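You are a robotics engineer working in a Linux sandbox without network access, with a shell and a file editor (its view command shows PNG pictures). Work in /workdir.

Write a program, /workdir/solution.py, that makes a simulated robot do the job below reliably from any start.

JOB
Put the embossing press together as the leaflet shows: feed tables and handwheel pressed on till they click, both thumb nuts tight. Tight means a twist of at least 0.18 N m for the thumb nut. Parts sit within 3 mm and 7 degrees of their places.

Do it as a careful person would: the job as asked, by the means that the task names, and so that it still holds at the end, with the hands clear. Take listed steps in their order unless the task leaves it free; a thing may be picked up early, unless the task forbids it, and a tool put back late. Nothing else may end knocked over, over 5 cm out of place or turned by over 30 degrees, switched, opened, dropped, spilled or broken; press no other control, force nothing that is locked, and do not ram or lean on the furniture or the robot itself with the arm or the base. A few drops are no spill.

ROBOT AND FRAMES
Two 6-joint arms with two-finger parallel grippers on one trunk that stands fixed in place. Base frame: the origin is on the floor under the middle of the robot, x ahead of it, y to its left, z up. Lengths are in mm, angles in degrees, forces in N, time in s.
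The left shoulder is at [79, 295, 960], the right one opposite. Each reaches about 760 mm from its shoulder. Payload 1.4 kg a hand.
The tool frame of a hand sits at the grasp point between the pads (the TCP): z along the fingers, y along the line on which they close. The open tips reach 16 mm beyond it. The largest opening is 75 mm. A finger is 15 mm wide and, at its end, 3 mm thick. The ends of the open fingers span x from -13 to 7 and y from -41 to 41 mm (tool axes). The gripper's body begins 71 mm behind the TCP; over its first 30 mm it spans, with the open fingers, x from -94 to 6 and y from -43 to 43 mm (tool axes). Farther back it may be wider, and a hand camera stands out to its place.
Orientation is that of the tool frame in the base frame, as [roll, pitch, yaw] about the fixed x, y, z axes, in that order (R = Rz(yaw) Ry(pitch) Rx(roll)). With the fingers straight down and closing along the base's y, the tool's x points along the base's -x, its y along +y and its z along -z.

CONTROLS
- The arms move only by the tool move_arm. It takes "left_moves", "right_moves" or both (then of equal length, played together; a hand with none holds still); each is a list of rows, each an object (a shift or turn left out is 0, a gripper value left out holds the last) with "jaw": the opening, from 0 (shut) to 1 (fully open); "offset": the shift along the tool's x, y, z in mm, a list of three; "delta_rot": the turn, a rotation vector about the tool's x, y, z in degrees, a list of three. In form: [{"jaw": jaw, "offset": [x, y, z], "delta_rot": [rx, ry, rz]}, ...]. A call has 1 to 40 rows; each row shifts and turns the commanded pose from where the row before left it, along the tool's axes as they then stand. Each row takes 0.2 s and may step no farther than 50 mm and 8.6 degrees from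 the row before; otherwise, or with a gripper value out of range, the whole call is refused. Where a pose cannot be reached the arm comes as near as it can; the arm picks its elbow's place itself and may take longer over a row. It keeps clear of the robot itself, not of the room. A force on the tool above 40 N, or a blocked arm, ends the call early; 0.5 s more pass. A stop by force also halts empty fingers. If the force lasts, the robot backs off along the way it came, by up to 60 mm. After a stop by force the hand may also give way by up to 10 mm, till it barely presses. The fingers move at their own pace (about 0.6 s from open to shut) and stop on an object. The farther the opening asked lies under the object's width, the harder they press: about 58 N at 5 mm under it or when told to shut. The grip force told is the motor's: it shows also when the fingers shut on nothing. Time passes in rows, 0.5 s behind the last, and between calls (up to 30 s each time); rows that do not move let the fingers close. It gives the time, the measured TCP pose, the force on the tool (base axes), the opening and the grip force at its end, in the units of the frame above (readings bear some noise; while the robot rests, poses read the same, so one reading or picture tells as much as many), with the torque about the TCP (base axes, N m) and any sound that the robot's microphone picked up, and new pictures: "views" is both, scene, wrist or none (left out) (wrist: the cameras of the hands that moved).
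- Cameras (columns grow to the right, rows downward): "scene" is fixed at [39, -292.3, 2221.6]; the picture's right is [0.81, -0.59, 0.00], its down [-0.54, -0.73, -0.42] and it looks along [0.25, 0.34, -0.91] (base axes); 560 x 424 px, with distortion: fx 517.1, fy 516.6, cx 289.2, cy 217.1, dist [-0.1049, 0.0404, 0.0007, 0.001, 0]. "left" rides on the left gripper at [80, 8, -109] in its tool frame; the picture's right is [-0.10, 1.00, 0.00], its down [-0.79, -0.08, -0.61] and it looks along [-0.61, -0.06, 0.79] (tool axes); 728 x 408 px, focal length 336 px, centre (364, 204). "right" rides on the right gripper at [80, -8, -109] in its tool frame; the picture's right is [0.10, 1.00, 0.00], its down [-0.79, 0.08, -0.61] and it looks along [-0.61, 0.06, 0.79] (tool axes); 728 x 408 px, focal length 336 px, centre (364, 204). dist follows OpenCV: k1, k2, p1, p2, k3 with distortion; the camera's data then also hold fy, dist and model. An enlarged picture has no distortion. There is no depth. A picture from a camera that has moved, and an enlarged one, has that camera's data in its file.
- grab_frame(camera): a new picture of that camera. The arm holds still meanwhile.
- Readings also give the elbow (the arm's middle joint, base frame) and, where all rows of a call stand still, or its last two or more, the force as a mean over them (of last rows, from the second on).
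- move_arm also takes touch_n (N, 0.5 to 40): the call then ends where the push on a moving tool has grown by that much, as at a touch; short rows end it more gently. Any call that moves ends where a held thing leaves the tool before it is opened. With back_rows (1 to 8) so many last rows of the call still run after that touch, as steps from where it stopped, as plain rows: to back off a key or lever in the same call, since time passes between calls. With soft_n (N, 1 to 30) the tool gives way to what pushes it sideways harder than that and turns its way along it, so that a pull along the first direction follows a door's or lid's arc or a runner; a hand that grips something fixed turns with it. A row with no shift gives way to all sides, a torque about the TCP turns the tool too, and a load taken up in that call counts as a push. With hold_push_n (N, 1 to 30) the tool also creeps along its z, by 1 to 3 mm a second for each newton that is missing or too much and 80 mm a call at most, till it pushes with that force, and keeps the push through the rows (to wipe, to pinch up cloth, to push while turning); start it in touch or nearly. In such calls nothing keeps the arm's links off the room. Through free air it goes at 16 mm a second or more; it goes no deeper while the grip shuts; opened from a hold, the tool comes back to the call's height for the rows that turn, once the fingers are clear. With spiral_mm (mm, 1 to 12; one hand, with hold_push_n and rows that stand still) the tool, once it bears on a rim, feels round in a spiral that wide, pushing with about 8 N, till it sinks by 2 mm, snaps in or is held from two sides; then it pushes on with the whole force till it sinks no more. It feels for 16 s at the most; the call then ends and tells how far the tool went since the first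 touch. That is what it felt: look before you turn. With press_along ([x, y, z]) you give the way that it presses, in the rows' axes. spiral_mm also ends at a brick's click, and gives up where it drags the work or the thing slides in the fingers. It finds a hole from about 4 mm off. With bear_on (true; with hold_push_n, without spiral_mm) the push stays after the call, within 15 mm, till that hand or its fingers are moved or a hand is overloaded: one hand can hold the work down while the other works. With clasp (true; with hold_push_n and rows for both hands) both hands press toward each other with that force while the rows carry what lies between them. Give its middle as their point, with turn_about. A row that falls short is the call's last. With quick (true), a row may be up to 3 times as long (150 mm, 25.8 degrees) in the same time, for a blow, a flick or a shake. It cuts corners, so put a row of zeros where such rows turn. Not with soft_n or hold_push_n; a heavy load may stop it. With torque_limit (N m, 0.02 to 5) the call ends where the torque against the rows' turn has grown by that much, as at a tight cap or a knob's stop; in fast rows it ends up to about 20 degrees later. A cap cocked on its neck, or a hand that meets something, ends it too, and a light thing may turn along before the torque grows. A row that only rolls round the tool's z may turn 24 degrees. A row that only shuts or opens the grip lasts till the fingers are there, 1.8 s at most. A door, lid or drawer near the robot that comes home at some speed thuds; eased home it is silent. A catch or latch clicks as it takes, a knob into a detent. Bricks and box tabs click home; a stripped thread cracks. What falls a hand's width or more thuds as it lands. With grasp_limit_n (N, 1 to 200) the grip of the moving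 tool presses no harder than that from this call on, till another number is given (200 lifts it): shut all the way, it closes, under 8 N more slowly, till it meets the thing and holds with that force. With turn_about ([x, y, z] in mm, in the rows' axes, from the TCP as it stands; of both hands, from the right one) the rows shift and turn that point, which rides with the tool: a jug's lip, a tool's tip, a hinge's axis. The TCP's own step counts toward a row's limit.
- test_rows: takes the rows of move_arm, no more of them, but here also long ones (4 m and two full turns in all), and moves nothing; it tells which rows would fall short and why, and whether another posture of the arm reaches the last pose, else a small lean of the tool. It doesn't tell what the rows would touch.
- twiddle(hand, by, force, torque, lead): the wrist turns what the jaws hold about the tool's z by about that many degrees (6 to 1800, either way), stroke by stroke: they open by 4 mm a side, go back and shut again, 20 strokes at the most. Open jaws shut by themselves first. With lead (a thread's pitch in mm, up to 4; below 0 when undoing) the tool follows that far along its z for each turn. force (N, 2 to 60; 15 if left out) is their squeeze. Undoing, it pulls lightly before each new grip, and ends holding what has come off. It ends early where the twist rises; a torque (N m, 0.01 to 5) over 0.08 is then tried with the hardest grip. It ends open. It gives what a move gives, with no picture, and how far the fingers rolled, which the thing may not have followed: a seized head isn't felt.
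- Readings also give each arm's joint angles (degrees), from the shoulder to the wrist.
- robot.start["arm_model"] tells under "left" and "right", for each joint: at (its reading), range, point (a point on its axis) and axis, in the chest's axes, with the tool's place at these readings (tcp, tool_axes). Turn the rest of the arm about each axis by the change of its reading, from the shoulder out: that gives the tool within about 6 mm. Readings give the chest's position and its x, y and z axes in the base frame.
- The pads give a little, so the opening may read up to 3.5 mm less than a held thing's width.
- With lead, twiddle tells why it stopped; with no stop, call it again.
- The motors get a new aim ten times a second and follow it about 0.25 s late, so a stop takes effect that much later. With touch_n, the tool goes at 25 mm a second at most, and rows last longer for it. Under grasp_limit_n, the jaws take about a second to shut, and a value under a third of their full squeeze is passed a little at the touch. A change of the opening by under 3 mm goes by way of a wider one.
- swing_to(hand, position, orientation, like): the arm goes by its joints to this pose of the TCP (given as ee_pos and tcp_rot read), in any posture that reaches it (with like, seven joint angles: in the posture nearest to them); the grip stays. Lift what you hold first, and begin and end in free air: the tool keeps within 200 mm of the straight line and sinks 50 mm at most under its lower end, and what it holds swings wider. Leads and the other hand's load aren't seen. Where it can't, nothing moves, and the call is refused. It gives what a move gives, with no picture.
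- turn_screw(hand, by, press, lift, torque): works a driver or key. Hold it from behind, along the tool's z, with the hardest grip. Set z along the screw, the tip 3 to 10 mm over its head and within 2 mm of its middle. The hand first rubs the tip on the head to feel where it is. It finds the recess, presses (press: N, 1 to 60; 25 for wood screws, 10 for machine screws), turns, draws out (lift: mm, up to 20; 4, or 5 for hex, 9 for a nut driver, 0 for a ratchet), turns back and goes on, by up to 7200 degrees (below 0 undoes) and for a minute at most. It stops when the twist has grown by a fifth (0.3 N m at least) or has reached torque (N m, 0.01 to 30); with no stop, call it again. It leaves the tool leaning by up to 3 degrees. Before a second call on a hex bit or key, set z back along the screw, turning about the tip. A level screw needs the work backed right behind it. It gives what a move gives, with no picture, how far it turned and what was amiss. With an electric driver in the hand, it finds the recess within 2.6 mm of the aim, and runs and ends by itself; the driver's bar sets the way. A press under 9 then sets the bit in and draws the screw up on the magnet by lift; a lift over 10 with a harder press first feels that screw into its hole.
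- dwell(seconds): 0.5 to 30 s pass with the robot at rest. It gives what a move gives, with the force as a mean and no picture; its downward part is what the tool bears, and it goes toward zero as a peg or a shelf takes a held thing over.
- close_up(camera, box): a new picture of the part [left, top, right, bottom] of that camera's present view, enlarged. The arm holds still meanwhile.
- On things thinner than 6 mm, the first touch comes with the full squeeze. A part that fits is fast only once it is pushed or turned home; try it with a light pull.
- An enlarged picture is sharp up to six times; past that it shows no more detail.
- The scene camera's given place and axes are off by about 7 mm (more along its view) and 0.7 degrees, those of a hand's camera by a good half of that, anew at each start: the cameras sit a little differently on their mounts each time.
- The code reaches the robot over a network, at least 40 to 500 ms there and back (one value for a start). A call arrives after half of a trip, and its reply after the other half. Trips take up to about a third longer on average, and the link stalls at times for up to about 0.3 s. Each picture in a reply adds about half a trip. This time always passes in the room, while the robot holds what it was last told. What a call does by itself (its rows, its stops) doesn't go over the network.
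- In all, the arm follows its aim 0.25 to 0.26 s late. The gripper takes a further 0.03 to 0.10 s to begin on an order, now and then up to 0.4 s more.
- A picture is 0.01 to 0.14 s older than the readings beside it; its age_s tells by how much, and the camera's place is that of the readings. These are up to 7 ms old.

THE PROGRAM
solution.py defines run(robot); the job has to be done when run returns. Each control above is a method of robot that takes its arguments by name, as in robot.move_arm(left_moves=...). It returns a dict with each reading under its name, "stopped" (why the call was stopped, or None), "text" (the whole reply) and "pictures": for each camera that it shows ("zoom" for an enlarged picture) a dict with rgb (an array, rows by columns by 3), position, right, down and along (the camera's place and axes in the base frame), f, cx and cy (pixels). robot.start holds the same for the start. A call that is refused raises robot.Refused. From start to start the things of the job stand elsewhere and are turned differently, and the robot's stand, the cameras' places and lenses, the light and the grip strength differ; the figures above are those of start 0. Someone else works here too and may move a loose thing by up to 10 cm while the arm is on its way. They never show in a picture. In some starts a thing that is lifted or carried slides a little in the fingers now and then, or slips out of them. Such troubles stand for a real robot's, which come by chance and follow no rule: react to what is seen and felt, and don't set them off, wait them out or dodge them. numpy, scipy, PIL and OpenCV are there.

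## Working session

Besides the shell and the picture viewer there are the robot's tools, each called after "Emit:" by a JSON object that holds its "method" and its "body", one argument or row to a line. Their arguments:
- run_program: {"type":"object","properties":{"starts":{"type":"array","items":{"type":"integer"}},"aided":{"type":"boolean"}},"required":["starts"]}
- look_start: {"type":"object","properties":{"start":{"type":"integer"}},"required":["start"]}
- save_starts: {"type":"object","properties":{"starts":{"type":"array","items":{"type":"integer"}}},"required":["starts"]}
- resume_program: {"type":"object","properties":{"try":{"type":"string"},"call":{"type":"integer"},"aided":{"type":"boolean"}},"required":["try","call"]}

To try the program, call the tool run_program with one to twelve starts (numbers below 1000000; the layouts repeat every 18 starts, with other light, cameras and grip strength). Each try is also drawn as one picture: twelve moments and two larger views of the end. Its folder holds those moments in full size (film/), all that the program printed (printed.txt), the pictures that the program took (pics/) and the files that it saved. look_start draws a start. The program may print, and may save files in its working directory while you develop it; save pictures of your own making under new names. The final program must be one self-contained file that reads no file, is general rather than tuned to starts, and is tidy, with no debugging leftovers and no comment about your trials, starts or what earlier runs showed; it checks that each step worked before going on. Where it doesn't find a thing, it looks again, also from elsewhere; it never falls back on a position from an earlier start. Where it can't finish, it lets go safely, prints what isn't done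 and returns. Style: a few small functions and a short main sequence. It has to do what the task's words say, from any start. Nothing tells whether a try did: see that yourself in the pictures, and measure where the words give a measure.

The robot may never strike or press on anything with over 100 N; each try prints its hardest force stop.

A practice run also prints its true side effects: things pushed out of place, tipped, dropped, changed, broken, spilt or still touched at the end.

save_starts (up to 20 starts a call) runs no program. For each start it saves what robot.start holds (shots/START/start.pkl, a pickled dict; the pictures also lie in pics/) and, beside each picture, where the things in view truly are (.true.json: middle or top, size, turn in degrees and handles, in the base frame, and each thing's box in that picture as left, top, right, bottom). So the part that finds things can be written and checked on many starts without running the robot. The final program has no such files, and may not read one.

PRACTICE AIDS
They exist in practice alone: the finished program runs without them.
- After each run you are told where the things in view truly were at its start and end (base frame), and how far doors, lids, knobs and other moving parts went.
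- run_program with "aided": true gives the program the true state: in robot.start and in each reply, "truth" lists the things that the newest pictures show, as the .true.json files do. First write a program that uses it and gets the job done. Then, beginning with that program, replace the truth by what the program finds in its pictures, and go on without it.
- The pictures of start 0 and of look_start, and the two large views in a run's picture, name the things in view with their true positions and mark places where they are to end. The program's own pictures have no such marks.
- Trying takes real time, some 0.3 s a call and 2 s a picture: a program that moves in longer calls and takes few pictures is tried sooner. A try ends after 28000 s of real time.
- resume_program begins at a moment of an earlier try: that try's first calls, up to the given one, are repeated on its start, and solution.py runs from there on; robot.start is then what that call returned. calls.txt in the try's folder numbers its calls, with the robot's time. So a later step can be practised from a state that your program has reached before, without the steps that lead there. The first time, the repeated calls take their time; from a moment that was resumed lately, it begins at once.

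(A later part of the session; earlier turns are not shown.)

```bash
cd /workdir; cat src/60_scene.py src/70_handling.py
```

```text
# ---------------------------------------------------------------- what is where

KIT = {"bridge": 1, "wheel": 1, "brass": 1, "table": 2, "steel": 1, "nut": 2, "block": 2}
CRADLED = ("bridge", "wheel", "brass", "steel")
WORKPLACE = np.array([440, 0, BOARD_HEIGHT])    # in front of the robot
STATIONS = [(0, -10, 150, 0), (1, -10, -210, 0), (1, 20, -120, 70), (0, 20, 120, -70), (1, -60, -30, 0), (0, -60, 0, 0),
            (1, 20, -280, -60), (0, 0, 220, 50), (1, 60, -200, 100), (0, 60, 0, -100)]   # hand, x and y on the board, yaw


class Scene:
    """The hands, and all that they have found."""

    def __init__(self, robot):
        self.hands = [Hand(robot, side) for side in ("left", "right")]
        self.board, self.frame, self.press = Part("board", None), Part("frame", None), SHAPES["frame"]
        self.loose, self.seated, self.rests, self.sightings = [], [], [], []
        self.job = self.trouble = None      # the fitting under way, and what has yet to be mended
        self.done = []                      # the fittings before it
        self.vain = 0                       # searches in a row that left a part missing

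    @property
    def aside(self):
        """A search that failed is repeated from places that differ by so many mm and degrees."""
        return 25 * ((self.vain + 1) % 3 - 1)

    def things(self, but=None):
        """The (shape, pose) of all that stands on the table."""
        parts = [part for part in (self.frame, *self.loose) if part is not but and part.grip is None and part.T is not None]
        seated = [(part.shape, self.frame.T @ part.seat) for part in self.seated if but is not self.frame]
        return [(part.shape, part.T) for part in parts] + seated

    def obstacles(self, but=None):
        return [(SHAPES[name], self.board.T) for name in ("bench", "board", "leaflet")] + self.things(but)

    def missing(self, kind):
        return KIT[kind] - sum(part.kind == kind for part in self.loose + self.seated)

    def seat(self, part, seat):
        part.seat = seat
        self.loose.remove(part)
        self.seated.append(part)
        self.press = joined([(self.frame.shape, np.eye(4))] + [(part.shape, part.seat) for part in self.seated])

    def forget(self, part):
        if part in self.loose and part.grip is None:
            self.loose.remove(part)
            self.job = None

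    def make_way_for(self, hand):
        self.hands[hand is self.hands[0]].park()

    def visit(self, hand, target, yaw=0, distance=400):
        """Bring a hand's camera to bear on a place; tells whether it could."""
        T = hand.viewpoint(np.array(target, float), yaw, distance)
        if T is not None:
            self.make_way_for(hand)
            hand.travel(T)
        return T is not None

    def survey(self):
        """Find the board and the frame, and learn from them how far the arms misread."""
        front = sum(self.calibrate(hand) for hand in self.hands)
        if not front:
            self.board.T, self.frame.T, self.sightings, self.vain = None, None, [], self.vain + 1
            for hand in self.hands:
                hand.bias = np.zeros(6)
            raise Trouble("the press frame was not found")
        if front < 0:
            self.frame.T = self.frame.T @ turn("z", 180)
        return True

    def take_stock(self):
        self.search()
        self.rests += [(part.shape, part.T) for part in self.loose if part.kind in CRADLED]
        return True

    def calibrate(self, hand):
        """Look at the board and the frame from several sides. Gives the evidence for the frame's front."""
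        for x, y, yaw in ((0, 60, 0), (60, -60, 0), (-60, 120, -40), (0, 0, 40)):
            middle = WORKPLACE if self.board.T is None else self.board.T[:3, 3]
            if self.visit(hand, middle + [x + self.aside, y * hand.sign, 0], yaw * hand.sign + self.aside, 450):
                found = spot_board(hand.look())
                near = self.board.T is None or apart(found.T, self.board.T)[0] < 90
                if found.score > 0.4 and found.count > 190 and near and abs(found.T[2, 3] - BOARD_HEIGHT) < 50:
                    self.learn(hand, self.board, found)
                    if self.frame.T is not None or self.find_press(hand):
                        break
        evidence = 0
        for yaw in (-10, -95) if self.frame.T is not None else ():
            if self.visit(hand, self.frame.T[:3, 3] + 30 * UP, yaw * hand.sign + self.aside, 290):
                view, found = self.sight_press(hand, 30)
                if found.score > SURE + 0.05:
                    evidence += lettering(view, found.T)
                    self.learn(hand, self.frame, found)
        return evidence

    def learn(self, hand, landmark, found):
        """Add a sighting, and adjust the joints' biases and the landmarks to all sightings."""
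        spread = np.linalg.inv(found.weight / 12 + np.eye(6) * 1e-4) + np.diag(np.repeat([1.5, np.radians(0.4)], 3) ** 2)
        self.sightings.append((hand, hand.q, landmark, inv(hand.pose) @ found.T, np.linalg.cholesky(np.linalg.inv(spread)).T))
        if landmark.T is None:
            landmark.T = found.T
        marks = [mark for mark in (self.board, self.frame) if mark.T is not None]

        def unpack(x):
            x = x.reshape(-1, 6)
            return dict(zip(self.hands, x)), {mark: nudge(mark.T, step) for mark, step in zip(marks, x[2:])}

        def misfit(x):
            bias, at = unpack(x)
            errors = [root @ gap(tool_pose(q + bias[arm], arm.shoulder) @ seen, at[mark]) for arm, q, mark, seen, root in self.sightings]
            level = [(at[mark][2] - [0, 0, 1, BOARD_HEIGHT]) / [tilt, tilt, 1, 2] for mark, tilt in zip(marks, (0.001, 0.03))]
            return np.concatenate(errors + level + [bias[arm] / [1, 1, 1, 3, 3, 3] for arm in self.hands])

        start = np.concatenate([arm.bias for arm in self.hands] + [np.zeros(6)] * len(marks))
        bias, at = unpack(least_squares(misfit, start, x_scale="jac", max_nfev=12).x)
        for arm in self.hands:
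            arm.bias = bias[arm]
        for mark in marks:
            mark.T = at[mark]

    def sight_press(self, hand, reach, focus=None):
        """A picture of the press, and its fit near where it is expected."""
        view = hand.look(apply(self.frame.T, self.press.corners if focus is None else focus), 10 + reach)
        hiding = [(part.shape, hand.pose @ part.grip) for part in self.loose if part is hand.held]
        return view, locate(view, self.press, self.frame.T, reach, hiding)

    def find_press(self, hand):
        """Search the hand's view for the press; tells whether it is there."""
        for place in blobs(hand.look(), "frame", self.board.T, (), 2):
            view = hand.look(place + box(-90, 90, -90, 90, -25, 70), 0)
            found = refit(view, self.press, recognise(view, "frame", self.press, place, self.board.T, ()).T)
            if found.score > SURE + 0.05:
                flipped = self.frame.T is not None and found.T[:3, 0] @ self.frame.T[:3, 0] < 0
                self.frame.T = found.T @ turn("z", 180 * flipped)
                return True
        return False

    def search(self, near=None):
        """Look from one place after another until no part is missing, and again from close by where there is doubt."""
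        aside = self.aside
        stations = [(self.hands[k], apply(self.board.T, (x + aside, y - aside, 0)), yaw + aside) for k, x, y, yaw in STATIONS]
        if near is not None:
            stations.insert(0, (self.hands[int(near[1] < 0)], [*near[:2], BOARD_HEIGHT], aside))
        doubts, checked = [], []
        for k, (hand, target, yaw) in enumerate(stations):
            if any(map(self.missing, KIT)) and self.visit(hand, target, yaw):
                doubts += self.scan(hand)
            least = 0.3 if k == len(stations) - 1 else 0.45 if k > 3 else 0.65 if k else 1
            for trust, place, kind in sorted(doubts, key=lambda doubt: -doubt[0]):
                new = all(kind != other or np.linalg.norm(place - there) > 30 for other, there in checked)
                if least < trust < 1 and new and self.missing(kind):
                    checked.append((kind, place))
                    self.look_closer(kind, place)
        self.vain = (self.vain + 1) * any(map(self.missing, KIT))

    def scan(self, hand):
        """Examine all that has the colour of a missing part in a hand's view."""
        wide = hand.look()
        doubts = [(*self.examine(hand, wide, kind, place, 1), kind)
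                  for kind in KIT for place in blobs(wide, kind, self.board.T, self.things(), 8) if self.missing(kind)]
        self.rests += [(SHAPES["rest"], shift(*place[:2], BOARD_HEIGHT))
                       for place in blobs(wide, "rest", self.board.T, self.things() + self.rests, 4)]
        return doubts

    def look_closer(self, kind, place):
        hands, enough = self.hands[::1 if place[1] > 0 else -1], max(0.6, 0.8 - 0.07 * self.vain)
        for hand, yaw in product(hands, (0, -70)):
            if self.visit(hand, place, yaw * hand.sign, 290):
                trust, place = self.examine(hand, hand.look(), kind, place, enough)
                if not 0.4 < trust < enough or yaw:
                    return

    def examine(self, hand, wide, kind, place, enough):
        """Look at a place enlarged, and take note of a part that is clearly there. Gives the trust in it and its place."""
        shape, known = SHAPES[kind], self.things() + [(SHAPES["trunk"], LEVEL)]
        view = hand.look(place + box(-1, 1, -1, 1, -0.3, 0.3) * (shape.radius + 10), 5)
        found = recognise(view, kind, shape, place, self.board.T, known)
        hanging = floor_gap(shape, found.T, self.board.T)
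        T = raised_along_sight(view, found.T, -hanging)
        if abs(hanging) > 22 or clearance(shape, T, self.things(), 1) < -3:
            return 0, place
        trust = belief(view, kind, found, known, board_colour(wide, self.board.T))
        if kind == "wheel":
            T, square = cap_outward(view, T)
            trust = trust if square > 0.3 else min(trust, 0.66)
        if trust >= enough:
            self.loose.append(Part(kind, T))
        return trust, apply(T, shape.middle)


# ---------------------------------------------------------------- picking and placing

def plan_seating(scene, part, seats, limit):
    """The cheapest move of a part straight into one of these seats."""
    kind, frame = KINDS[part.kind], scene.frame.T
    way, goals = frame[:3, :3] @ kind.way, np.array([frame @ seat @ stance for seat in seats for stance in kind.stances])
    lifts = [way * height for height in (kind.release, kind.release + 12, kind.entry + 14)]
    prices = dict.fromkeys(scene.hands, 0)
    for hand in prices if part.kind == "nut" else ():
        lengths = np.repeat([len(stroke(hand, frame @ seat)) for seat in seats], len(kind.stances))
        prices[hand] = np.where(lengths > 9, ((29 - lengths) / 3) ** 2, np.inf)
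    move = plan_move(part, working_grasps(part.kind), goals, prices, lifts, scene.obstacles(part), limit, kind.roll)
    move.seat = move.hand and inv(frame) @ move.goal
    return move


def layings(scene, part, rests=(LEVEL,), others=()):
    """Poses in which a part may be laid on the bare board: some way apart, in front of the robot or toward its own side."""
    taken, side = [*scene.things(part), *scene.rests, *others], 200 * np.sign(part.T[1, 3])
    spots = apply(scene.board.T, list(product(range(-88, 89, 22), range(-264, 265, 22), [0])))
    yaw, poses = heading(scene.frame.T), []
    for aside, rest in product((0, 45, -45, 90), rests):
        T, chosen = lying(part.shape, turn("z", yaw + aside) @ rest, 0), []
        room = np.array([clearance(part.shape, moved(T, spot), taken, 45) for spot in spots])
        room = np.minimum(room, np.linalg.norm(spots - scene.frame.T[:3, 3], axis=1) - 80 - min(part.shape.half[:2]))
        for y in (0, side) * 3:
            cost = (45 - room).clip(min=0) * 6 + np.linalg.norm(spots[:, :2] - [340, y], axis=1)
            chosen += islice((spots[k] for k in np.argsort(cost)
                              if room[k] > 10 and all(np.linalg.norm(spots[k] - spot) > 50 for spot in chosen)), 1)
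        poses += [moved(T, spot) for spot in chosen]
    return [moved(T, -UP * floor_gap(part.shape, T, scene.board.T)) for T in poses]


def plan_staging(scene, part, seats, limit):
    """The cheapest move of a part to a bare place from which it goes in at less than the limit, or failing that onto another side."""
    kind, goals, prices, start = KINDS[part.kind], [], [], part.T
    tips = [LEVEL] + [turn(axis, degrees) for axis in "xy" for degrees in (14, -14) if start[2, 2] < 0.5]
    for part.T in layings(scene, part):
        onward, floor = plan_seating(scene, part, seats, limit).cost, apply(part.T, part.shape.corners)[:, 2].min()
        for tip, stance in product(tips, kind.stances) if onward < np.inf else ():
            goals.append(moved(lying(part.shape, pose(R=part.T[:3, :3]) @ tip @ stance, floor), [*part.T[:2, 3], 0]))
            prices.append(onward + 3 * (tip is not LEVEL))
    part.T = start
    if start[2, 2] < -0.5:
        sides = layings(scene, part, [turn(axis, degrees) for axis in "xy" for degrees in (100, -100)])
        goals, prices = goals + sides, prices + [40] * len(sides)
    return plan_move(part, grasps(part.kind), goals, dict.fromkeys(scene.hands, prices), [0 * UP, 30 * UP], scene.obstacles(part))


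def cheapest(moves):
    return min(moves, key=lambda move: move.cost, default=Move())


def choose(scene, kind, seats):
    """The next move for a part of this kind: straight in if that is comfortable, else by way of the board."""
    parts = [part for part in scene.loose if part.kind == kind]
    if not parts:
        raise Trouble(f"no {kind} was found")
    direct = cheapest(plan_seating(scene, part, seats, np.inf) for part in parts)
    if direct.hand and direct.cost < KINDS[kind].comfort + 8 * direct.part.laid:
        return direct
    staging = cheapest(plan_staging(scene, part, seats, min(18, direct.cost - 5)) for part in parts)
    if not staging.hand and not direct.hand:
        raise Lost(parts[0], f"no {kind} can be reached")
    return staging if staging.hand else direct


def look_before_picking(scene, move):
    """Measure from close by where a part lies. Small parts may prove to lie on another side than it seemed."""
    part, known, look = move.part, scene.things(move.part), LOOKS[move.part.kind]
    shape = scene.press if part is scene.frame else part.shape
    view = move.hand.look(apply(move.start, shape.corners), 35)
    found = locate(view, shape, move.start, 18, known, (10, 10, 8, 5, 5, 8))
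    if shape.radius < 25:
        other = recognise(view, part.kind, shape, found.T[:3, 3], scene.board.T, known)
        if merit(view, shape, other, known) > 1.12 * merit(view, shape, found, known):
            found = other
    if found.score < look.sure or merit(view, shape, found, known) < 0.5 * look.clear:
        raise Lost(part, f"the {part.kind} is not where it was")
    part.T = min((found.T @ stance for stance in KINDS[part.kind].stances), key=lambda T: apart(T, move.start)[1])
    distance, degrees = apart(part.T, move.start)
    if distance > 17 or degrees > 14:
        part.T = raised_along_sight(view, part.T, max(0, -floor_gap(shape, part.T, scene.board.T)))
        raise Trouble(f"the {part.kind} lies otherwise than it seemed")


def pick(scene, move):
    """Take a part and make sure that it is held."""
    hand, part, grasp = move.hand, move.part, move.grasp
    across = (move.start @ grasp.take)[:3, 1]
    way = unit(UP - across * across[2])
    scene.make_way_for(hand)
    hand.descend(moved(move.start @ grasp.take, way * HOVER), grasp.opening)
    look_before_picking(scene, move)
    hand.land(part.T @ grasp.take, 2, way, up=10, side=1, tolerance=2)
    hand.jaws(0)
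    if not -3.5 < hand.width - grasp.width < 2:
        hand.jaws(grasp.opening)
        raise Lost(part, f"the fingers missed the {part.kind}")
    part.grip, hand.held, hand.heard = inv(grasp.T), part, ""
    part.grip[[0, 2], 3] = (inv(hand.pose) @ part.T)[[0, 2], 3]
    return way


def lift(hand, way):
    hand.glide([moved(hand.pose, way * 24)], 6)
    hand.rise()


def let_go(hand, opening, borne=True):
    """Hand the weight over to what bears the part, open, and draw the fingers out straight."""
    part, hand.held = hand.held, None
    part.T, part.grip, here = hand.pose @ part.grip, None, hand.pose
    if borne:
        hand.glide([here] * 3)
    hand.jaws(opening)
    hand.glide([moved(here, UP * 30)], 4)


def put_down(hand, goal):
    """Set the held part on the board."""
    tool = goal @ inv(hand.held.grip)
    hand.descend(moved(tool, UP * 8))
    hand.glide([moved(tool, -UP * 3)], 2)
    part = hand.held
    let_go(hand, min(75, hand.width + 14))
    part.T, part.laid = goal, part.laid + 1


def lay_down(scene, hand):
    """Set the held part on a bare place, upright if it can be, else the way it hangs."""
    hand.rise()
    part, hanging = hand.held, pose(R=(hand.pose @ hand.held.grip)[:3, :3])
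    for rest, stances in ((LEVEL, KINDS[part.kind].stances), (hanging, [LEVEL])):
        goals = np.array([T @ stance for T in layings(scene, part, [rest]) for stance in stances]).reshape(-1, 4, 4)
        tools = goals @ inv(part.grip)
        _, k = roomiest(hand, tools, strain(hand, tools, [0 * UP, 30 * UP]), np.inf, [0 * UP], (round(hand.width) + 14,), scene.obstacles())
        if k is not None:
            return put_down(hand, goals[k])
    put_down(hand, part.T)


def frame_discomfort(scene, T):
    """How awkward it is to work on a frame that stands so. Best it is near both arms and turned toward the right one."""
    middle, *studs = (np.array([np.linalg.norm(point[:2] - hand.shoulder[:2]) for hand in scene.hands])
                      for point in apply(T, [(0, 0, 0), (50, 13.5, 0), (-50, -13.5, 0)]))
    yaw, costs = heading(T), []
    for price, scales, handiest in ((4, (20, 60), -118), (0, (60, 20), -62)):
        skew = abs((yaw - handiest + 90) % 180 - 90)
        excess = np.r_[(middle - 445) / scales, (np.min(studs, axis=1) - 465) / 12, (350 - T[0, 3]) / 50, (skew - 13) / 13]
        costs.append(price + (excess.clip(min=0) ** 2).sum())
    return min(costs) + (yaw > 0)


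def shut_off(scene, part, T):
    """Whether a frame that stands so blocks the handiest grasps of a part that lies far off or close beside it."""
    berth = [(SHAPES["berth"], T)]
    far = all(np.linalg.norm(part.T[:2, 3] - hand.shoulder[:2]) > 560 for hand in scene.hands)
    if not far and clearance(part.shape, part.T, berth, 40) >= 40:
        return False
    choices, lifts, obstacles = grasps(part.kind), [0 * UP, HOVER * UP], [(SHAPES["bench"], scene.board.T)] + berth
    tools = np.unique([(part.T @ stance @ grasp.take).round(4) + 0 for stance in KINDS[part.kind].stances for grasp in choices], axis=0)
    return all(roomiest(hand, tools, strain(hand, tools, lifts), np.inf, lifts, (choices[0].opening,), obstacles)[1] is None
               for hand in scene.hands)


def skidding(scene, T, grasp):
    """How the frame is led over a place: eased up, raised against its droop, and tipped so that its feet pass over the board's edge."""
    tip = 4.5 * np.clip((T[0, 3] - scene.board.T[0, 3]) / 30, -1, 1)
    return shift(*T[:2, 3], BOARD_HEIGHT + 8) @ turn("y", -tip) @ turn("z", heading(T)) @ turn("y", 2.5 * np.sign(grasp.T[0, 3]))


def plan_slide(scene, ignored=()):
    """The cost, the move and the path that bring the frame, which is too heavy to lift, to a handier place, if there is one."""
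    frame, fixed = scene.frame, [(SHAPES[name], scene.board.T) for name in ("bench", "board", "leaflet")]
    parts = [(part.shape, part.T) for part in scene.loose if part not in ignored]

    def hindrance(T):
        return 30 * sum(shut_off(scene, part, T) for part in scene.loose if part not in ignored)

    goals = [scene.board.T @ shift(x, y, 0.8) @ turn("z", yaw)
             for x, y, yaw in product(range(-77, 78, 14), range(-168, 169, 14), (-105, -90, -75, -60, -45, 105, 120, 135))]
    costs = [frame_discomfort(scene, T) + np.dot(apart(T, frame.T), (0.004, 0.008)) for T in goals]
    choice = frame_discomfort(scene, frame.T) + hindrance(frame.T) - 1.5, None, None
    least = min(6, clearance(frame.shape, frame.T, parts + scene.rests))
    for k in np.argsort(costs):
        if costs[k] >= choice[0]:
            break
        room, way = clearance(frame.shape, goals[k], parts + scene.rests, 45), between(frame.T, goals[k], 11, 6)
        cost = costs[k] + ((45 - room) / 16) ** 2
        if (room > 8 and cost < choice[0] - 0.2 and all(clearance(frame.shape, T, parts + scene.rests, 6) >= least for T in way)
                and (cost := cost + hindrance(goals[k])) < choice[0] - 0.2):
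            move = plan_move(frame, working_grasps("frame"), goals[k], dict.fromkeys(scene.hands, 0), [0 * UP, 30 * UP], fixed + parts)
            path = move.hand and np.array([skidding(scene, T, move.grasp) for T in [frame.T, *way]])
            if move.hand and move.hand.margin(path @ move.grasp.T).min() > 2:
                choice = cost, move, path
    return choice


def plan_clearing(scene, cost):
    """The move that takes a small part out of the frame's way, if that gains enough against this cost."""
    small = [part for part in scene.loose if part.shape.radius < 25]
    least, slid, _ = plan_slide(scene, small)
    if not small or not slid or least > cost - (4 if scene.seated else 20):
        return Move()
    berth, moves = [(SHAPES["berth"], slid.goal)], []
    for part in small:
        if clearance(part.shape, part.T, berth, 20) < 20 or shut_off(scene, part, slid.goal):
            goals = [T @ stance for T in layings(scene, part, others=berth) if clearance(part.shape, T, berth, 30) >= 30
                     for stance in KINDS[part.kind].stances]
            prices = dict.fromkeys(scene.hands, [np.linalg.norm(T[:2, 3] - [340, 0]) / 25 + (T[0, 3] - 340) / 15 for T in goals])
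            moves.append(plan_move(part, grasps(part.kind), goals, prices, [0 * UP, 30 * UP], scene.obstacles(part)))
    return cheapest(moves)


def set_frame_down(scene, hand):
    """Lower the frame onto the board where it hangs, and let go. The arm stalls when the board takes the weight."""
    T = hand.pose @ scene.frame.grip
    with suppress(Trouble):
        hand.glide([moved(hand.pose, UP * min(0, scene.board.T[2, 3] - 1.5 - T[2, 3]))], 5)
    let_go(hand, hand.width + KINDS["frame"].slack)


def slide_frame(scene, move, path):
    hand = move.hand
    pick(scene, move)
    with suppress(Trouble):
        hand.glide([hand.pose, hand.pose, *(T @ inv(scene.frame.grip) for T in [*path, move.goal])], 12, 7)
    set_frame_down(scene, hand)
    refind_press(scene, hand)


def position_frame(scene):
    """One move toward a place where the arms reach all the frame's seats. Tells whether it stands well enough."""
    cost, move, path = plan_slide(scene)
    clearing = plan_clearing(scene, cost)
    if clearing.hand:
        lift(clearing.hand, pick(scene, clearing))
        put_down(clearing.hand, clearing.goal)
    elif move:
        slide_frame(scene, move, path)
    return not (clearing.hand or move)


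def refind_press(scene, hand):
    """Look for the press where it was, and then all over the board."""
    for arm, yaw, distance in ((hand, 0, 290), *product(scene.hands, (-10, -70), [400])):
        if scene.visit(arm, scene.frame.T[:3, 3] + 30 * UP, yaw * arm.sign, distance):
            found = scene.sight_press(arm, 25)[1]
            if found.score > SURE + 0.05:
                scene.frame.T = found.T
                return
            if scene.find_press(arm):
                return
    raise Trouble("the press was not found")
```

```bash
cd /workdir; cat src/80_fitting.py src/90_main.py
```

```text
# ---------------------------------------------------------------- putting parts in

TIGHT = 0.42        # N m as read at the wrist, whose own friction is up to 0.1
LIGHT_GRIP = 8      # N: enough to run a nut down, too little to strip it
PRESSING_HEIGHT = 20.2      # of a grasp over a feed table's seat, at which the fingertips are on its top
ASIDE = [(0, 0), (1.2, 0), (-1.2, 0), (0, 1.2), (0, -1.2), (2.4, 0), (-2.4, 0), (0, 0)]


class Fitting:
    """A part on its way into its seat."""

    def __init__(self, scene, move):
        self.scene, self.hand, self.part, self.grasp, self.seat = scene, move.hand, move.part, move.grasp, move.seat
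        self.kind = KINDS[self.part.kind]
        self.level = 0      # how high over its seat the part stands once it is let go

    @property
    def way(self):
        return self.scene.frame.T[:3, :3] @ self.kind.way

    def place(self, height):
        """The part's pose at a height over its seat."""
        return moved(self.scene.frame.T @ self.seat, self.way * height)

    def tool(self, height):
        return self.place(height) @ inv(self.part.grip)

    def height(self, T=None):
        """How far a pose, or else the held part, is from the seat along the way in."""
        return gap(self.hand.pose @ self.part.grip if T is None else T, self.place(0))[:3] @ self.way

    def slope(self, T):
        return np.degrees(abs(T[:3, 0] @ self.way))

    def gauge(self, reach=5):
        """Measure in one picture how the part sits in the fingers and where the press stands."""
        scene, hand, shape = self.scene, self.hand, self.part.shape
        press, held, axes = [(scene.press, scene.frame.T)], hand.pose @ self.part.grip, hand.pose[:3, :3]
        view = hand.look(np.vstack([apply(held, shape.corners), apply(scene.frame.T, box(-60, 60, -50, 50, 12, 70))]), reach)
        starts = [(0, 0, 0), (2.5, 2, 0), (-2.5, -2, 0), (2, -2.5, 0), (-2, 2.5, 0)] + [(0, 0, 7), (0, 0, -7)] * (reach > 8)
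        found = best(fit(view, shape, nudge(held, np.r_[axes @ (x, 0, z), axes[:, 1] * np.radians(tilt)]), (3, 1, 3, 1.5, 6, 2.5),
                         axes, press, (8, 4, 2, 1.2), expected=held) for x, z, tilt in starts)
        frame = locate(view, scene.press, scene.frame.T, reach, [(shape, found.T)])
        if found.score < 0.4 or frame.score < 0.4:
            raise Trouble(f"the {self.part.kind} can't be made out over the press")
        self.part.grip, scene.frame.T = inv(hand.pose) @ found.T, frame.T

    def approach(self):
        """Bring the part to just short of the press, with a look on the way down."""
        def short():
            return moved(self.tool(self.kind.entry + 13), UP * 25 * (1 - self.way[2]))

        self.hand.travel(self.hand.raised(short()))
        found = self.scene.sight_press(self.hand, 18)[1]
        if found.count > 300 and found.score > SURE + 0.05:
            self.scene.frame.T = found.T
        elif found.count > 300 and found.score < SURE - 0.05:
            refind_press(self.scene, self.hand)
            self.scene.make_way_for(self.hand)
        self.hand.descend(short())
        self.gauge(18)
        if self.hand.margin(self.tool(self.kind.release), STRETCHED) < 0:
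            raise Trouble(f"the {self.part.kind} has shifted in the fingers")

    def hover(self, goal):
        """Come to a pose that depends on the measurements, until these agree."""
        for _ in range(3):
            self.hand.land(goal(), 3, self.way, up=6)
            self.gauge()
            miss = gap(goal(), self.hand.pose)[:3]
            if np.linalg.norm(miss - self.way * (miss @ self.way)) < 1:
                return

    def back_out(self, height):
        self.hand.glide([moved(self.hand.pose, self.way * max(0, height - self.height()))], 4)

    def peck(self):
        """Lower the part lightly, a little to one side each time that it meets the rim. Yields each time that it is in."""
        for ahead, across in ASIDE:
            y = self.hand.pose[:3, 1]
            aside = ahead * np.cross(self.way, y) + across * y
            self.hover(lambda: moved(self.tool(self.kind.entry + 2.5), aside))
            self.hand.glide([moved(self.tool(self.kind.sunk - 3), aside)], 2, push=-1.5 * self.way)
            if self.height() < self.kind.sunk:
                yield
            self.back_out(self.kind.entry + 3)
        raise Trouble(f"the {self.part.kind} does not go in")

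    def press(self):
        """Push harder and harder until it clicks."""
        here = self.hand.pose
        for force in (3, 6, 9, 13, 18):
            if not self.hand.clicked:
                self.hand.glide([here] * 3, push=-force * self.way, rest=1)

    def holds(self):
        """Pull lightly; tells whether the press holds the part."""
        here = self.hand.pose
        self.hand.glide([moved(here, 4 * self.way)], 2, push=1.5 * self.way, rest=1)
        return gap(self.hand.pose, here)[:3] @ self.way < 2.5

    def draw_out(self):
        """Take the held part clear of the press; tells whether it came."""
        if apart(self.hand.pose, self.tool(0))[0] < self.kind.entry + 8:
            if self.hand.clicked or self.holds():
                return False
            self.back_out(self.kind.entry + 13)
        return True

    def release(self):
        """The steel roller has to slide down the slots by itself: between the feed tables the fingers would prise these off."""
        self.level = self.height() * (self.part.kind == "nut")
        let_go(self.hand, min(75, self.grasp.width + self.kind.slack), borne=self.part.kind != "steel")

    def sight(self, reach, doubt=(2, 2, 3, 2, 2, 2), focus=None):
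        """Look at the press and at the part that has been let go in it. Gives its pose if it shows."""
        scene = self.scene
        view, frame = scene.sight_press(self.hand, reach, focus)
        if frame.score > 0.4 and frame.count > 150:
            scene.frame.T = frame.T
        found = best(fit(view, self.part.shape, self.place(self.level + up) @ twist, doubt, screens=[(scene.press, scene.frame.T)])
                     for up, twist in product((0, 3), self.kind.twists))
        return found.T if found.score > 0.4 and found.count > 40 else None

    def sightings(self):
        """The poses in which the part shows, from where the hand is and then from other sides."""
        seen = False
        for yaw in (None, -70, 0, 70):
            if yaw is None or self.scene.visit(self.hand, self.place(0)[:3, 3], yaw * self.hand.sign, 260):
                T = self.sight(5 if apart(self.hand.pose, self.place(0))[0] < 70 else 18)
                if T is not None:
                    self.part.T, seen = T, True
                    yield T
        if not seen:
            raise Lost(self.part, f"the {self.part.kind} is not in the press")


def insert_table(job):
    next(job.peck())
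    job.release()


def press_table(job):
    """Press it home from above with the fingertips."""
    hand, top = job.hand, job.place(PRESSING_HEIGHT) @ job.grasp.T
    hand.jaws(6)
    hand.descend(moved(top, UP * 4), tries=2, tolerance=1.5)
    hand.glide([top], 2)
    job.press()
    hand.glide([moved(top, UP * 20)], 4)


def click_table(job):
    for _ in range(2):
        if not job.hand.clicked:
            press_table(job)
    if not job.hand.clicked:
        next(job.sightings())
        raise Misfit("the feed table does not click")


def secure_tables(scene):
    """Press the feed tables home again if one has been heard to pop off. Tells whether all clicks hold."""
    def sound():
        return sum(hand.clicks for hand in scene.hands) >= sum(part.kind in ("table", "wheel") for part in scene.seated)

    for part in scene.seated:
        if part.kind == "table" and not sound():
            top = Part("table", scene.frame.T @ part.seat @ shift(z=PRESSING_HEIGHT))
            move = plan_move(top, working_grasps("table"), top.T @ np.array(HALF_TURNS), dict.fromkeys(scene.hands, 0),
                             [0 * UP, HOVER * UP], scene.obstacles())
            if move.hand:
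                move.seat = inv(scene.frame.T) @ move.goal @ shift(z=-PRESSING_HEIGHT)
                job, move.hand.heard = Fitting(scene, move), ""
                scene.make_way_for(job.hand)
                job.hand.descend(moved(move.goal @ move.grasp.T, UP * 20), 60)
                job.sight(18)
                press_table(job)
    return sound()


def insert_roller(job):
    """Lead it in with its near end low, so that its collars find their way between the uprights."""
    def dipped(height, back, degrees=6):
        T = job.place(height)
        near = T[:3, 0] * np.sign(T[:3, 0] @ job.hand.pose[:3, 0])
        end = T[:3, 3] + 43 * near
        return pose(end - back * near) @ spin(np.cross(UP, near) * np.radians(degrees)) @ pose(-end) @ job.tool(height)

    entry = job.kind.entry
    for _ in range(3):
        job.hover(lambda: dipped(entry + 2, 3))
        job.hand.glide([dipped(entry - 8, 3), dipped(entry - 9, -2.5)], 2)
        job.hand.glide([dipped(entry - 20, -2, 4), job.tool(job.kind.release + 1)], 4)
        job.gauge()
        if job.height() < job.kind.release + 6 and apart(job.hand.pose, job.tool(0))[1] < 4:
            return job.release()
        job.back_out(entry + 6)
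    raise Trouble(f"the {job.part.kind} roller does not go in")


def insert_loosely(job):
    """A bearing block or the bridge."""
    for _ in job.peck():
        job.hand.glide([job.tool(job.kind.release)], 4)
        if job.height() < job.kind.release + 4:
            return job.release()


def confirm(job):
    """See that a part that nothing holds sits level in its place."""
    for T in islice(job.sightings(), 2):
        if apart(T, job.place(0))[0] < 3.3 and job.slope(T) < (1.5 if job.part.kind in ("steel", "brass") else 5):
            return
    raise Misfit(f"the {job.part.kind} does not sit right")


def settle_block(job):
    """While it stands cocked on the roller's collar, nudge it outward with the inner finger."""
    hand, outward = job.hand, job.scene.frame.T[:3, 0] * np.sign(job.seat[0, 3])
    for reach in (6, 7, 8):
        if job.slope(next(job.sightings())) < 5:
            break
        tool = job.place(job.kind.release) @ job.grasp.T
        hand.jaws(job.grasp.width + job.kind.slack)
        hand.descend(tool, tries=2, side=1)
        hand.glide([moved(tool, reach * outward)], 1.5, rest=1)
        hand.glide([tool, moved(tool, 25 * UP)], 3)
    confirm(job)


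def start_nut(job):
    """Turn it on its stud until the thread has taken it."""
    hand = job.hand
    for _ in job.peck():
        tools = np.array([job.place(job.height()) @ turn("z", -yaw) @ inv(job.part.grip) for yaw in np.arange(0, 300, 7.5)])
        tools = list(tools[:max(2, np.argmax(hand.margin(tools, STRETCHED) < 5))])
        hand.glide(tools[1:], 20, 8, push=-1.5 * UP, rest=1)
        here = hand.pose
        if job.holds():
            hand.glide([here] * 2)
            job.level = job.height()
            job.part.T, job.part.grip, hand.held = hand.pose @ job.part.grip, None, None
            return
        hand.glide([moved(here, 8 * UP)])
        hand.glide([moved(T, 8 * UP) for T in tools[::-1]], 20, 8)


def wind_back(job):
    """Open, go back to the start of a stroke and look how high the nut stands. Gives the stroke."""
    hand, opening = job.hand, job.grasp.width + job.kind.slack
    if apart(hand.pose, job.place(job.level))[0] > 25:
        job.level = job.height(next(job.sightings()))
        hand.descend(nut_stroke(job)[0], opening)
    hand.jaws(opening)
    tools = nut_stroke(job)
    hand.glide([T for T in tools[::-1] if hand.solve(T)[5] < hand.q[5]] or tools[:1], 20, 8)
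    hand.trim += 0.5 * (hand.solve(tools[0]) - hand.q)
    T = job.sight(8, (0.5, 0.5, 3, 2, 2, 10), apply(job.seat, box(-35, 35, -35, 35, -40, 15)))
    if T is None:
        raise Trouble("the thumb nut does not show on its stud")
    job.level, job.part.T = job.height(T), T
    return nut_stroke(job)


def nut_stroke(job):
    tools = stroke(job.hand, job.place(job.level))
    if len(tools) < 4:
        raise Trouble("the thumb nut is out of reach")
    return tools


def tighten(job):
    """Turn slowly with the full grip; tells whether the twist came up."""
    hand, stud = job.hand, job.place(0)
    hand.jaws(0)
    T, lead = hand.pose, joints(hand.aim, hand.shoulder) - hand.q
    while hand.margin(T, STRETCHED) > 3 and apart(T, hand.pose)[1] < 10:
        degrees = np.clip((TIGHT + 0.05 - hand.torque[2]) / np.radians(STIFFNESS[5] / 1000), 0.7, 2.5)
        T = stud @ turn("z", -degrees) @ inv(stud) @ T
        hand.follow([tool_pose(hand.solve(T) + lead, hand.shoulder)], rest=1)
        if hand.torque[2] > TIGHT:
            hand.glide([hand.pose] * 2)
            return True
    return False


def drive_nut(job):
    """Run it down with a light grip, stroke by stroke, and tighten it by measure."""
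    hand = job.hand
    for _ in range(30):
        before, tools = job.level, wind_back(job)
        hand.glide(tools[:1] * 2)
        if before - job.level > 0.3 or job.level > 2:
            hand.jaws(0, LIGHT_GRIP)
            with suppress(Trouble):     # the fingers slip round a nut that is down
                hand.glide(tools[1:], 20, 8, push=-UP, rest=1)
        elif tighten(job):
            hand.jaws(job.grasp.width + job.kind.slack)
            return hand.glide([moved(hand.pose, 30 * UP)], 4)
    raise Trouble("the thumb nut does not get tight")


def retighten(scene):
    """Try both nuts once more, since the bridge may settle under one while the other is tightened."""
    for job in scene.done:
        if job.part.kind == "nut":
            scene.make_way_for(job.hand)
            scene.visit(job.hand, job.place(0)[:3, 3], 0, 260)
            drive_nut(job)
    return True


def insert_wheel(job):
    """Slide it onto the stub and push until it clicks."""
    for _ in job.peck():
        job.hand.glide([job.tool(0)], 2)
        job.press()
        if job.hand.clicked:
            return job.release()


def confirm_click(job):
    if not job.hand.clicked:
        raise Lost(job.part, f"the {job.part.kind} has not clicked")


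# ---------------------------------------------------------------- the job

@dataclass
class Step:
    """A step of the leaflet: `insert` ends with the part let go in the press, `finish` makes sure of it."""
    title: str
    kind: str
    insert: Callable
    finish: Callable
    seats: list


def both(seat):
    return [seat, turn("z", 180) @ seat]


STEPS = [Step("feed tables", "table", insert_table, click_table, both(shift(0, 37.1, 27.5))),
         Step("steel roller", "steel", insert_roller, confirm, [shift(z=30.2)]),
         Step("bearing blocks", "block", insert_loosely, settle_block, both(shift(50, 0, 44.7))),
         Step("brass roller", "brass", insert_roller, confirm, [shift(z=59.2)]),
         Step("bridge bar", "bridge", insert_loosely, confirm, [shift(z=77.2)]),
         Step("thumb nuts", "nut", start_nut, drive_nut, both(shift(50, 13.5, 95.2))),
         Step("handwheel", "wheel", insert_wheel, confirm_click, [shift(75, 0, 30.2)])]


def free_seats(scene, step):
    return [seat for seat in step.seats if all(apart(seat, part.seat)[0] > 5 for part in scene.seated)]


def install(scene, step):
    """One move: a part goes into a free seat, or to where it can be taken better. Tells whether the step is done."""
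    if not scene.job:
        move = choose(scene, step.kind, free_seats(scene, step))
        lift(move.hand, pick(scene, move))
        if move.seat is None:
            put_down(move.hand, move.goal)
            return False
        scene.job = Fitting(scene, move)
        scene.job.approach()
        step.insert(scene.job)
    step.finish(scene.job)
    scene.seat(scene.job.part, scene.job.seat)
    scene.done.append(scene.job)
    scene.job = None
    return not free_seats(scene, step)


def free_hand(scene, hand):
    """Let go of whatever a hand holds, where it is safe, and lift the hand clear."""
    hand.note(hand.robot.dwell(seconds=0.5))
    part = hand.held
    if part is scene.frame:
        set_frame_down(scene, hand)
    elif part and hand.empty:
        part.T, part.grip, hand.held = hand.pose @ part.grip, None, None
        if not scene.job or apart(part.T, scene.job.place(0))[0] > 80:
            scene.forget(part)
    elif part and scene.job and not scene.job.draw_out():
        scene.job.release()
    elif part:
        scene.job = None
        lay_down(scene, hand)
    elif hand.squeeze > 3:
        hand.jaws(hand.width + 14)
    hand.rise()


def recover(scene):
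    """Get back to a state that is known."""
    trouble, hand = scene.trouble, min(scene.hands, key=lambda hand: hand.parked)
    where = hand.pose[:3, 3]
    if isinstance(trouble, Misfit):
        scene.job = None
    if isinstance(trouble, Lost):
        scene.forget(trouble.part)
    for arm in scene.hands:
        free_hand(scene, arm)
    if scene.frame.T is not None:
        refind_press(scene, hand)
        scene.search(where)
    scene.trouble = None


def persist(scene, action, tries):
    """Repeat an action until it reports that its work is done, with a recovery after each trouble."""
    for _ in range(tries):
        try:
            if scene.trouble:
                recover(scene)
            if action():
                return True
        except Exception as trouble:
            print(f"Trouble: {trouble}.")
            scene.trouble = trouble
    return False


def withdraw(scene):
    for hand in scene.hands:
        for _ in range(3):
            with suppress(Exception):
                if not hand.parked:
                    free_hand(scene, hand)
                    hand.park()


def carry_out(scene, step):
    """Do a step of the leaflet; tells whether it and all before it hold."""
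    if step.kind in ("table", "steel"):
        persist(scene, lambda: position_frame(scene), 9)
    return (persist(scene, lambda: install(scene, step), 16)
            and (step.kind != "nut" or persist(scene, lambda: retighten(scene), 4))
            and persist(scene, lambda: secure_tables(scene), 3))


def run(robot):
    scene, todo = Scene(robot), list(STEPS)
    if persist(scene, scene.survey, 3) and persist(scene, scene.take_stock, 3):
        while todo and carry_out(scene, todo[0]):
            todo.pop(0)
    withdraw(scene)
    print(f"Not done: {', '.join(step.title for step in todo)}." if todo else "The press is put together.")
```

```bash
cd /workdir; cat dev/e4.py; cat dev/e6.py; cat dev/x.sh dev/build.sh dev/sum.sh; ls runs | tail -14
```

```text
@wrap(Hand, "glide")
def _(old, self, goals, step=3, swing=3, push=(0, 0, 0), **k):
    r = old(self, goals, step, swing, push, **k)
    if self.held is SC[0].frame:
        log("      carry miss", six(gap(goals[-1], self.pose)), "lag", six(gap(self.aim, self.read)), "w", self.width)
    return r
def verbose(f):
    def g(job):
        VERBOSE[0] = True
        try: f(job)
        finally: VERBOSE[0] = False
    return g
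STEPS[5].insert, STEPS[5].finish = verbose(start_nut), verbose(drive_nut)
@wrap(G, "run")
def _(old, robot):
    import builtins
    G["print"] = lambda *a, **k: None if a[0].startswith("Trouble:") else builtins.print(*a, **k)
    try: old(robot)
    except Exception: log(traceback.format_exc()); print("crash")

_drive = drive_nut
@wrap(G, "retighten")
def _(old, scene):
    log("RETIGHTEN"); VERBOSE[0] = True
    try: return old(scene)
    finally: VERBOSE[0] = False; log("RETIGHTENED")
@wrap(G, "press_table")
def _(old, job): log("press table", job.hand.side, job.grasp.tilt, job.grasp.width); old(job)
if START in (227, 233, 234):     # provoke the pop
    KINDS["steel"].release = 19
    @wrap(G, "let_go")
    def _(old, hand, opening, borne=True): old(hand, opening)
if START in (227, 228, 233):
    @wrap(G, "withdraw")
    def _(old, scene):
        scene.done = [j for j in scene.done if j.part.kind == "nut"][:1]
        for G["TIGHT"] in (0.6, 0.8, 1.0):
            log("STRIP", TIGHT)
            with suppress(Trouble): retighten(scene)
        old(scene)
#!/bin/bash
# solution.py = whole program + logging + experiment files
cd /workdir; cat src/[0-9]*.py > dev/lib.py; cat dev/lib.py dev/dbg.py "$@" > solution.py; python3 -m py_compile solution.py
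#!/bin/bash
# dev/lib.py = library only; solution.py = library + given experiment (or the real main)
cd /workdir; cat src/[0-8]*.py > dev/lib.py; cat dev/lib.py ${1:-src/90_main.py} > solution.py
#!/bin/bash
# one line per start: events
for d in $(ls -d /workdir/runs/$1_start* | sort -V); do
python3 - $d <<'P'
import sys,re
out=[];t=0
for l in open(sys.argv[1]+'/log.txt'):
    m=re.match(r'\s*(\d+) #(\d+) (.*)',l)
    if not m:
        if 'Error' in l: out.append('CRASH '+l.strip()[:100])
        continue
    t,c,x=m.groups()
    if x.startswith('SEATED'): out.append(x[7:9].upper())
    elif x.startswith('PICK'):
        if 'STAGE' in x: out.append('>'+x[5:7])
    elif x.startswith('TROUBLE'): out.append(f'[#{c} '+re.sub(r'the |stopped in row \d+ \(\w+ hand\): |; .*','',x[8:].split(' | ')[0])[:48]+']')
    elif x.startswith('CLOSER'): out.append('?'+x[7:9])
    elif 'heard' in x and re.search('thud|crack|pop',x): out.append('!'+re.search('thud|crack|pop',x).group(0)+'#'+c)
print(sys.argv[1].split('start')[1],f'{t}s',' '.join(out))
P
done
022_start222
022_start224
023_start226
023_start227
023_start228
023_start229
023_start230
023_start231
023_start232
023_start233
023_start234
023_start236
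023_start237
023_start241
```

```bash
cd /workdir; for s in 227 228 231 234 229 230; do echo "== $s"; grep -n -i "RETIGHTEN" runs/023_start$s/log.txt | head -3; done; n=$(grep -n RETIGHTEN runs/023_start231/log.txt | head -1 | cut -d: -f1); sed -n "$((n-25)),$((n+40))p" runs/023_start231/log.txt | cut -c1-230
```

```text
== 227
659:  1126 #604 RETIGHTEN
697:  1186 #638 RETIGHTENED
698:  1186 #638 TROUBLE the thumb nut does not show on its stud | wind_back < drive_nut < retighten < watched
== 228
887:  1944 #1001 RETIGHTEN
901:  1967 #1013 RETIGHTENED
902:  1967 #1013 TROUBLE the thumb nut does not show on its stud | wind_back < drive_nut < retighten < watched
== 231
664:  1196 #578 RETIGHTEN
677:  1214 #588 RETIGHTENED
678:  1214 #588 TROUBLE the thumb nut does not show on its stud | wind_back < drive_nut < retighten < watched
== 234
823:  1506 #846 RETIGHTEN
836:  1520 #856 RETIGHTENED
837:  1520 #856 TROUBLE the thumb nut does not show on its stud | wind_back < drive_nut < retighten < watched
== 229
660:  1259 #615 RETIGHTEN
673:  1277 #625 RETIGHTENED
674:  1277 #625 TROUBLE the thumb nut does not show on its stud | wind_back < drive_nut < retighten < watched
== 230
788:  1410 #745 RETIGHTEN
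800:  1428 #754 RETIGHTENED
801:  1428 #754 TROUBLE the thumb nut does not show on its stud | wind_back < drive_nut < retighten < watched
  1157 #557       f 0 0 tq [0.07, 0.12, -0.02] z 873.66 roll -112.3 lag [-4.7  1.1 -2.6 -0.2  0.3  0.3] w 27.4
  1164 #558       f 29 None tq [0.03, -0.03, 0.28] z 873.33 roll 106.49 lag [-5.8 -0.5 -2.6  0.2  1.1 -1.3] w 27.9
  1166 #559       f 0 44 tq [-0.01, 0.01, 0.04] z 871.97 roll 107.04 lag [-4.4  0.9 -1.3  0.2  0.5 -0.6] w 43.5
  1172 #560       f 29 None tq [0.04, 0.02, -0.04] z 874.22 roll -112.38 lag [-2.3 -1.4 -0.7 -0.4  0.3  0.4] w 43.5
  1172 #561 locate frame 8 0.64 1192 moved [ 0.2  0.  -0.4 -0.  -0.1  0. ] true[457.0, -125.0, 814.0] y-61.0 t0 err[-0.9  1.4  2.5] o175_l_frame 0.4s
  1172 #561   sight nut 0.8 174 in seat axes [-0.1  0.2  0.7  0.4 -0.2  5.9] relerr[ 0.9  1.1 -1.4] o176_s_nut
  1172 #561     height 0.69
  1174 #562       f 2 None tq [0.02, -0.01, -0.01] z 875.62 roll -112.5 lag [-3.3 -2.2 -2.  -0.5  0.4  0.3] w 43.5
  1176 #563       f 0 0 tq [-0.04, 0.1, -0.02] z 875.62 roll -112.75 lag [-3.  -1.9 -2.  -0.4  0.3  0.1] w 26.8
  1177 #564       f 1 None tq [-0.15, 0.22, 0.28] z 875.63 roll -112.02 lag [-3.7 -2.2 -2.1 -0.6  0.4 -1.7] w 26.8
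  1178 #565       f 1 None tq [0.07, -0.29, 0.25] z 875.63 roll -111.32 lag [-3.9 -2.3 -2.1 -0.5  0.4 -2.1] w 26.8
  1179 #566       f 1 None tq [0.19, -0.3, 0.28] z 875.73 roll -110.06 lag [-3.9 -2.5 -2.2 -0.6  0.4 -2.2] w 26.8
  1180 #567       f 1 None tq [0.17, -0.06, 0.27] z 875.63 roll -108.92 lag [-3.9 -2.5 -2.1 -0.6  0.4 -2.1] w 26.8
  1182 #568       f 1 None tq [0.14, -0.27, 0.38] z 875.74 roll -108.01 lag [-4.1 -2.6 -2.2 -0.6  0.4 -2.4] w 26.8
  1183 #569       f 1 None tq [0.28, -0.47, 0.3] z 875.64 roll -107.0 lag [-4.  -2.6 -2.1 -0.5  0.3 -2.1] w 26.8
  1184 #570       f 1 None tq [0.21, -0.25, 0.38] z 875.75 roll -106.2 lag [-3.9 -2.5 -2.2 -0.5  0.3 -2.3] w 26.8
  1185 #571       f 1 None tq [0.31, -0.46, 0.33] z 875.65 roll -105.49 lag [-4.  -2.6 -2.1 -0.5  0.2 -2.4] w 26.8
  1186 #572       f 1 None tq [0.09, -0.17, 0.3] z 875.65 roll -104.68 lag [-4.1 -2.5 -2.1 -0.5  0.2 -2.4] w 26.8
  1188 #573       f 1 None tq [0.0, -0.1, 0.32] z 875.66 roll -103.77 lag [-4.  -2.5 -2.1 -0.5  0.2 -2.4] w 26.8
  1189 #574       f 1 None tq [-0.05, 0.48, 0.41] z 875.86 roll -102.64 lag [-4.  -2.5 -2.3 -0.5  0.4 -2.2] w 26.8
  1190 #575       f 1 None tq [-0.03, 0.16, 0.49] z 875.56 roll -102.03 lag [-3.9 -3.1 -2.  -0.5  0.5 -2.4] w 26.8
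  1191 #576       f 2 None tq [0.01, 0.18, 0.06] z 875.66 roll -101.89 lag [-2.5 -1.3 -1.1 -0.3 -0.  -0.3] w 26.8
  1193 #577       f 0 44 tq [0.06, 0.01, 0.01] z 874.87 roll -101.82 lag [-3.5 -1.5 -0.3 -0.3  0.2 -0.3] w 43.5
  1196 #578       f 8 None tq [0.04, -0.03, 0.03] z 906.47 roll -101.61 lag [-2.5 -1.1  9.7  0.1 -1.  -0.1] w 43.5
  1196 #578 SEATED nut
  1196 #578 RETIGHTEN
  1200 #579       f 18 None tq [0.07, 0.04, 0.02] z 974.78 roll 27.0 lag [-5.4 -1.1  5.2  0.1 -0.7 -0. ] w 43.5
  1201 #581 locate frame 18 0.71 1452 moved [ 3.8  2.2 -0.8  0.3 -0.6  0.1] true[457.0, -125.0, 814.0] y-61.0 t0 err[2.8 3.6 1.3] o177_l_frame 0.9s
  1201 #581   sight nut 0.84 134 in seat axes [-0.7 -0.1  1.4 -0.7  0.1 20.1] relerr[ 0.3 -1.  -0.4] o178_s_nut
  1201 #581     height 1.41
  1207 #582       f 18 44 tq [-0.08, 0.02, -0.03] z 919.28 roll -106.58 lag [ 0.3  3.8 -3.2  0.5  0.7  0.6] w 43.5
  1209 #584       f 2 None tq [-0.1, 0.04, -0.01] z 898.33 roll -107.21 lag [-1.7  3.1 -6.   0.1  1.   0.5] w 43.5
  1211 #585       f 6 None tq [-0.05, 0.02, -0.03] z 873.43 roll -107.15 lag [-1.2 -1.4 -6.   0.1  0.6  0.1] w 43.5
  1211 #585     land right [-0.5 -0.1  1.7  0.1 -0.2 -0. ]
  1213 #586       f 0 44 tq [-0.07, 0.02, -0.01] z 873.33 roll -107.16 lag [-1.1 -1.3 -5.9  0.1  0.6  0.1] w 43.5
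  1214 #587       f 1 None tq [-0.04, 0.04, -0.02] z 872.53 roll -107.12 lag [ 1.8  0.8  7.4  0.8 -0.8  0. ] w 43.5
  1214 #588 locate frame 8 0.76 368 moved [-1.9 -1.5  1.9 -0.9 -0.5 -0.5] true[457.0, -125.0, 814.0] y-61.0 t0 err[0.8 2.2 3.4] o179_l_frame 0.3s
  1214 #588   sight nut 0.0 0 in seat axes [-0.   0.   0.4 -0.  -0.1 -0.4] relerr[ 0.2 -0.8 -1.5] o180_s_nut
  1214 #588 RETIGHTENED
  1214 #588 TROUBLE the thumb nut does not show on its stud | wind_back < drive_nut < retighten < watched
  1224 #594 locate frame 25 0.71 1190 moved [ 1.6 -1.4 -1.6  0.7  0.4  0.2] true[457.0, -125.0, 814.0] y-61.0 t0 err[2.5 0.7 1.7] o181_l_frame 0.9s
  1224 #594    have wheel [ 442.2 -344.7  788.7  -89.5    2.4]
  1224 #594    frame [ 459.5 -124.3  767.7  -61.3    0.5] rests [array([513.4,  91.4]), array([447.7,  92.8]), array([ 525.6, -292.1]), array([ 442.2, -344.7])] missing []
  1224 #594 RETIGHTEN
  1227 #595       f 5 None tq [0.03, 0.09, 0.03] z 976.66 roll 26.74 lag [-0.6  0.6  2.3  0.1 -0.7 -0.2] w 43.5
  1228 #597 locate frame 18 0.7 1443 moved [ 0.2  3.6 -0.2  0.3  0.1  0.3] true[457.0, -125.0, 814.0] y-61.0 t0 err[2.7 4.2 1.4] o182_l_frame 0.9s
  1228 #597   sight nut 0.85 120 in seat axes [-0.6  0.2  0.9 -0.6  0.2 20.1] relerr[ 0.4 -0.7 -0.8] o183_s_nut
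  1228 #597     height 0.9
  1234 #598       f 18 44 tq [-0.03, -0.03, -0.03] z 919.27 roll -106.68 lag [-0.5  3.8 -3.2  0.3  0.7  0.5] w 43.5
  1236 #600       f 2 None tq [-0.1, -0.06, -0.02] z 899.14 roll -107.28 lag [-3.2  2.6 -6.8  0.1  1.   0.4] w 43.5
  1238 #601       f 6 None tq [-0.05, 0.0, -0.03] z 871.71 roll -107.39 lag [-0.2 -0.5 -4.7 -0.1  0.8 -0.1] w 43.5
  1238 #601     land right [ 0.4  0.8  3.  -0.1  0.  -0.2]
  1239 #602       f 0 44 tq [-0.04, 0.0, -0.03] z 871.71 roll -107.39 lag [-0.2 -0.5 -4.7 -0.1  0.8 -0.1] w 43.5
  1240 #603       f 1 None tq [0.01, -0.04, 0.0] z 872.51 roll -106.72 lag [ 1.2  1.2 -0.6 -0.1  0.3 -0.2] w 43.5
  1240 #604 locate frame 8 0.75 360 moved [-3.3 -1.2  1.  -1.  -0.3 -0.3] true[457.0, -125.0, 814.0] y-61.0 t0 err[-0.6  3.1  2.6] o184_l_frame 0.4s
  1240 #604   sight nut 0.0 0 in seat axes [-0.   0.   0.3 -0.  -0.1 -0.3] relerr[ 0.2 -0.6 -1.7] o185_s_nut
  1240 #604 RETIGHTENED
  1240 #604 TROUBLE the thumb nut does not show on its stud | wind_back < drive_nut < retighten < watched
  1250 #610 locate frame 25 0.7 1179 moved [ 4.3 -2.4 -1.6  0.6 -0.3 -0.5] true[457.0, -125.0, 814.0] y-61.0 t0 err[3.6 0.7 0.8] o186_l_frame 0.8s
  1250 #610    have wheel [ 442.2 -344.7  788.7  -89.5    2.4]
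  1250 #610    frame [ 460.7 -124.3  766.9  -61.8    0.9] rests [array([513.4,  91.4]), array([447.7,  92.8]), array([ 525.6, -292.1]), array([ 442.2, -344.7])] missing []
  1250 #610 RETIGHTEN
  1254 #611       f 5 None tq [-0.01, 0.05, -0.02] z 975.77 roll 26.73 lag [-0.9  1.   2.   0.  -0.6 -0.1] w 43.5
  1254 #613 locate frame 18 0.71 1446 moved [-1.4  3.3  0.5  0.5  0.6  0.9] true[457.0, -125.0, 814.0] y-61.0 t0 err[2.3 3.9 1.3] o187_l_frame 0.9s
  1254 #613   sight nut 0.86 115 in seat axes [-0.5  0.4  0.6 -0.7  0.1 20.1] relerr[ 0.6 -0.5 -1.2] o188_s_nut
  1254 #613     height 0.57
```

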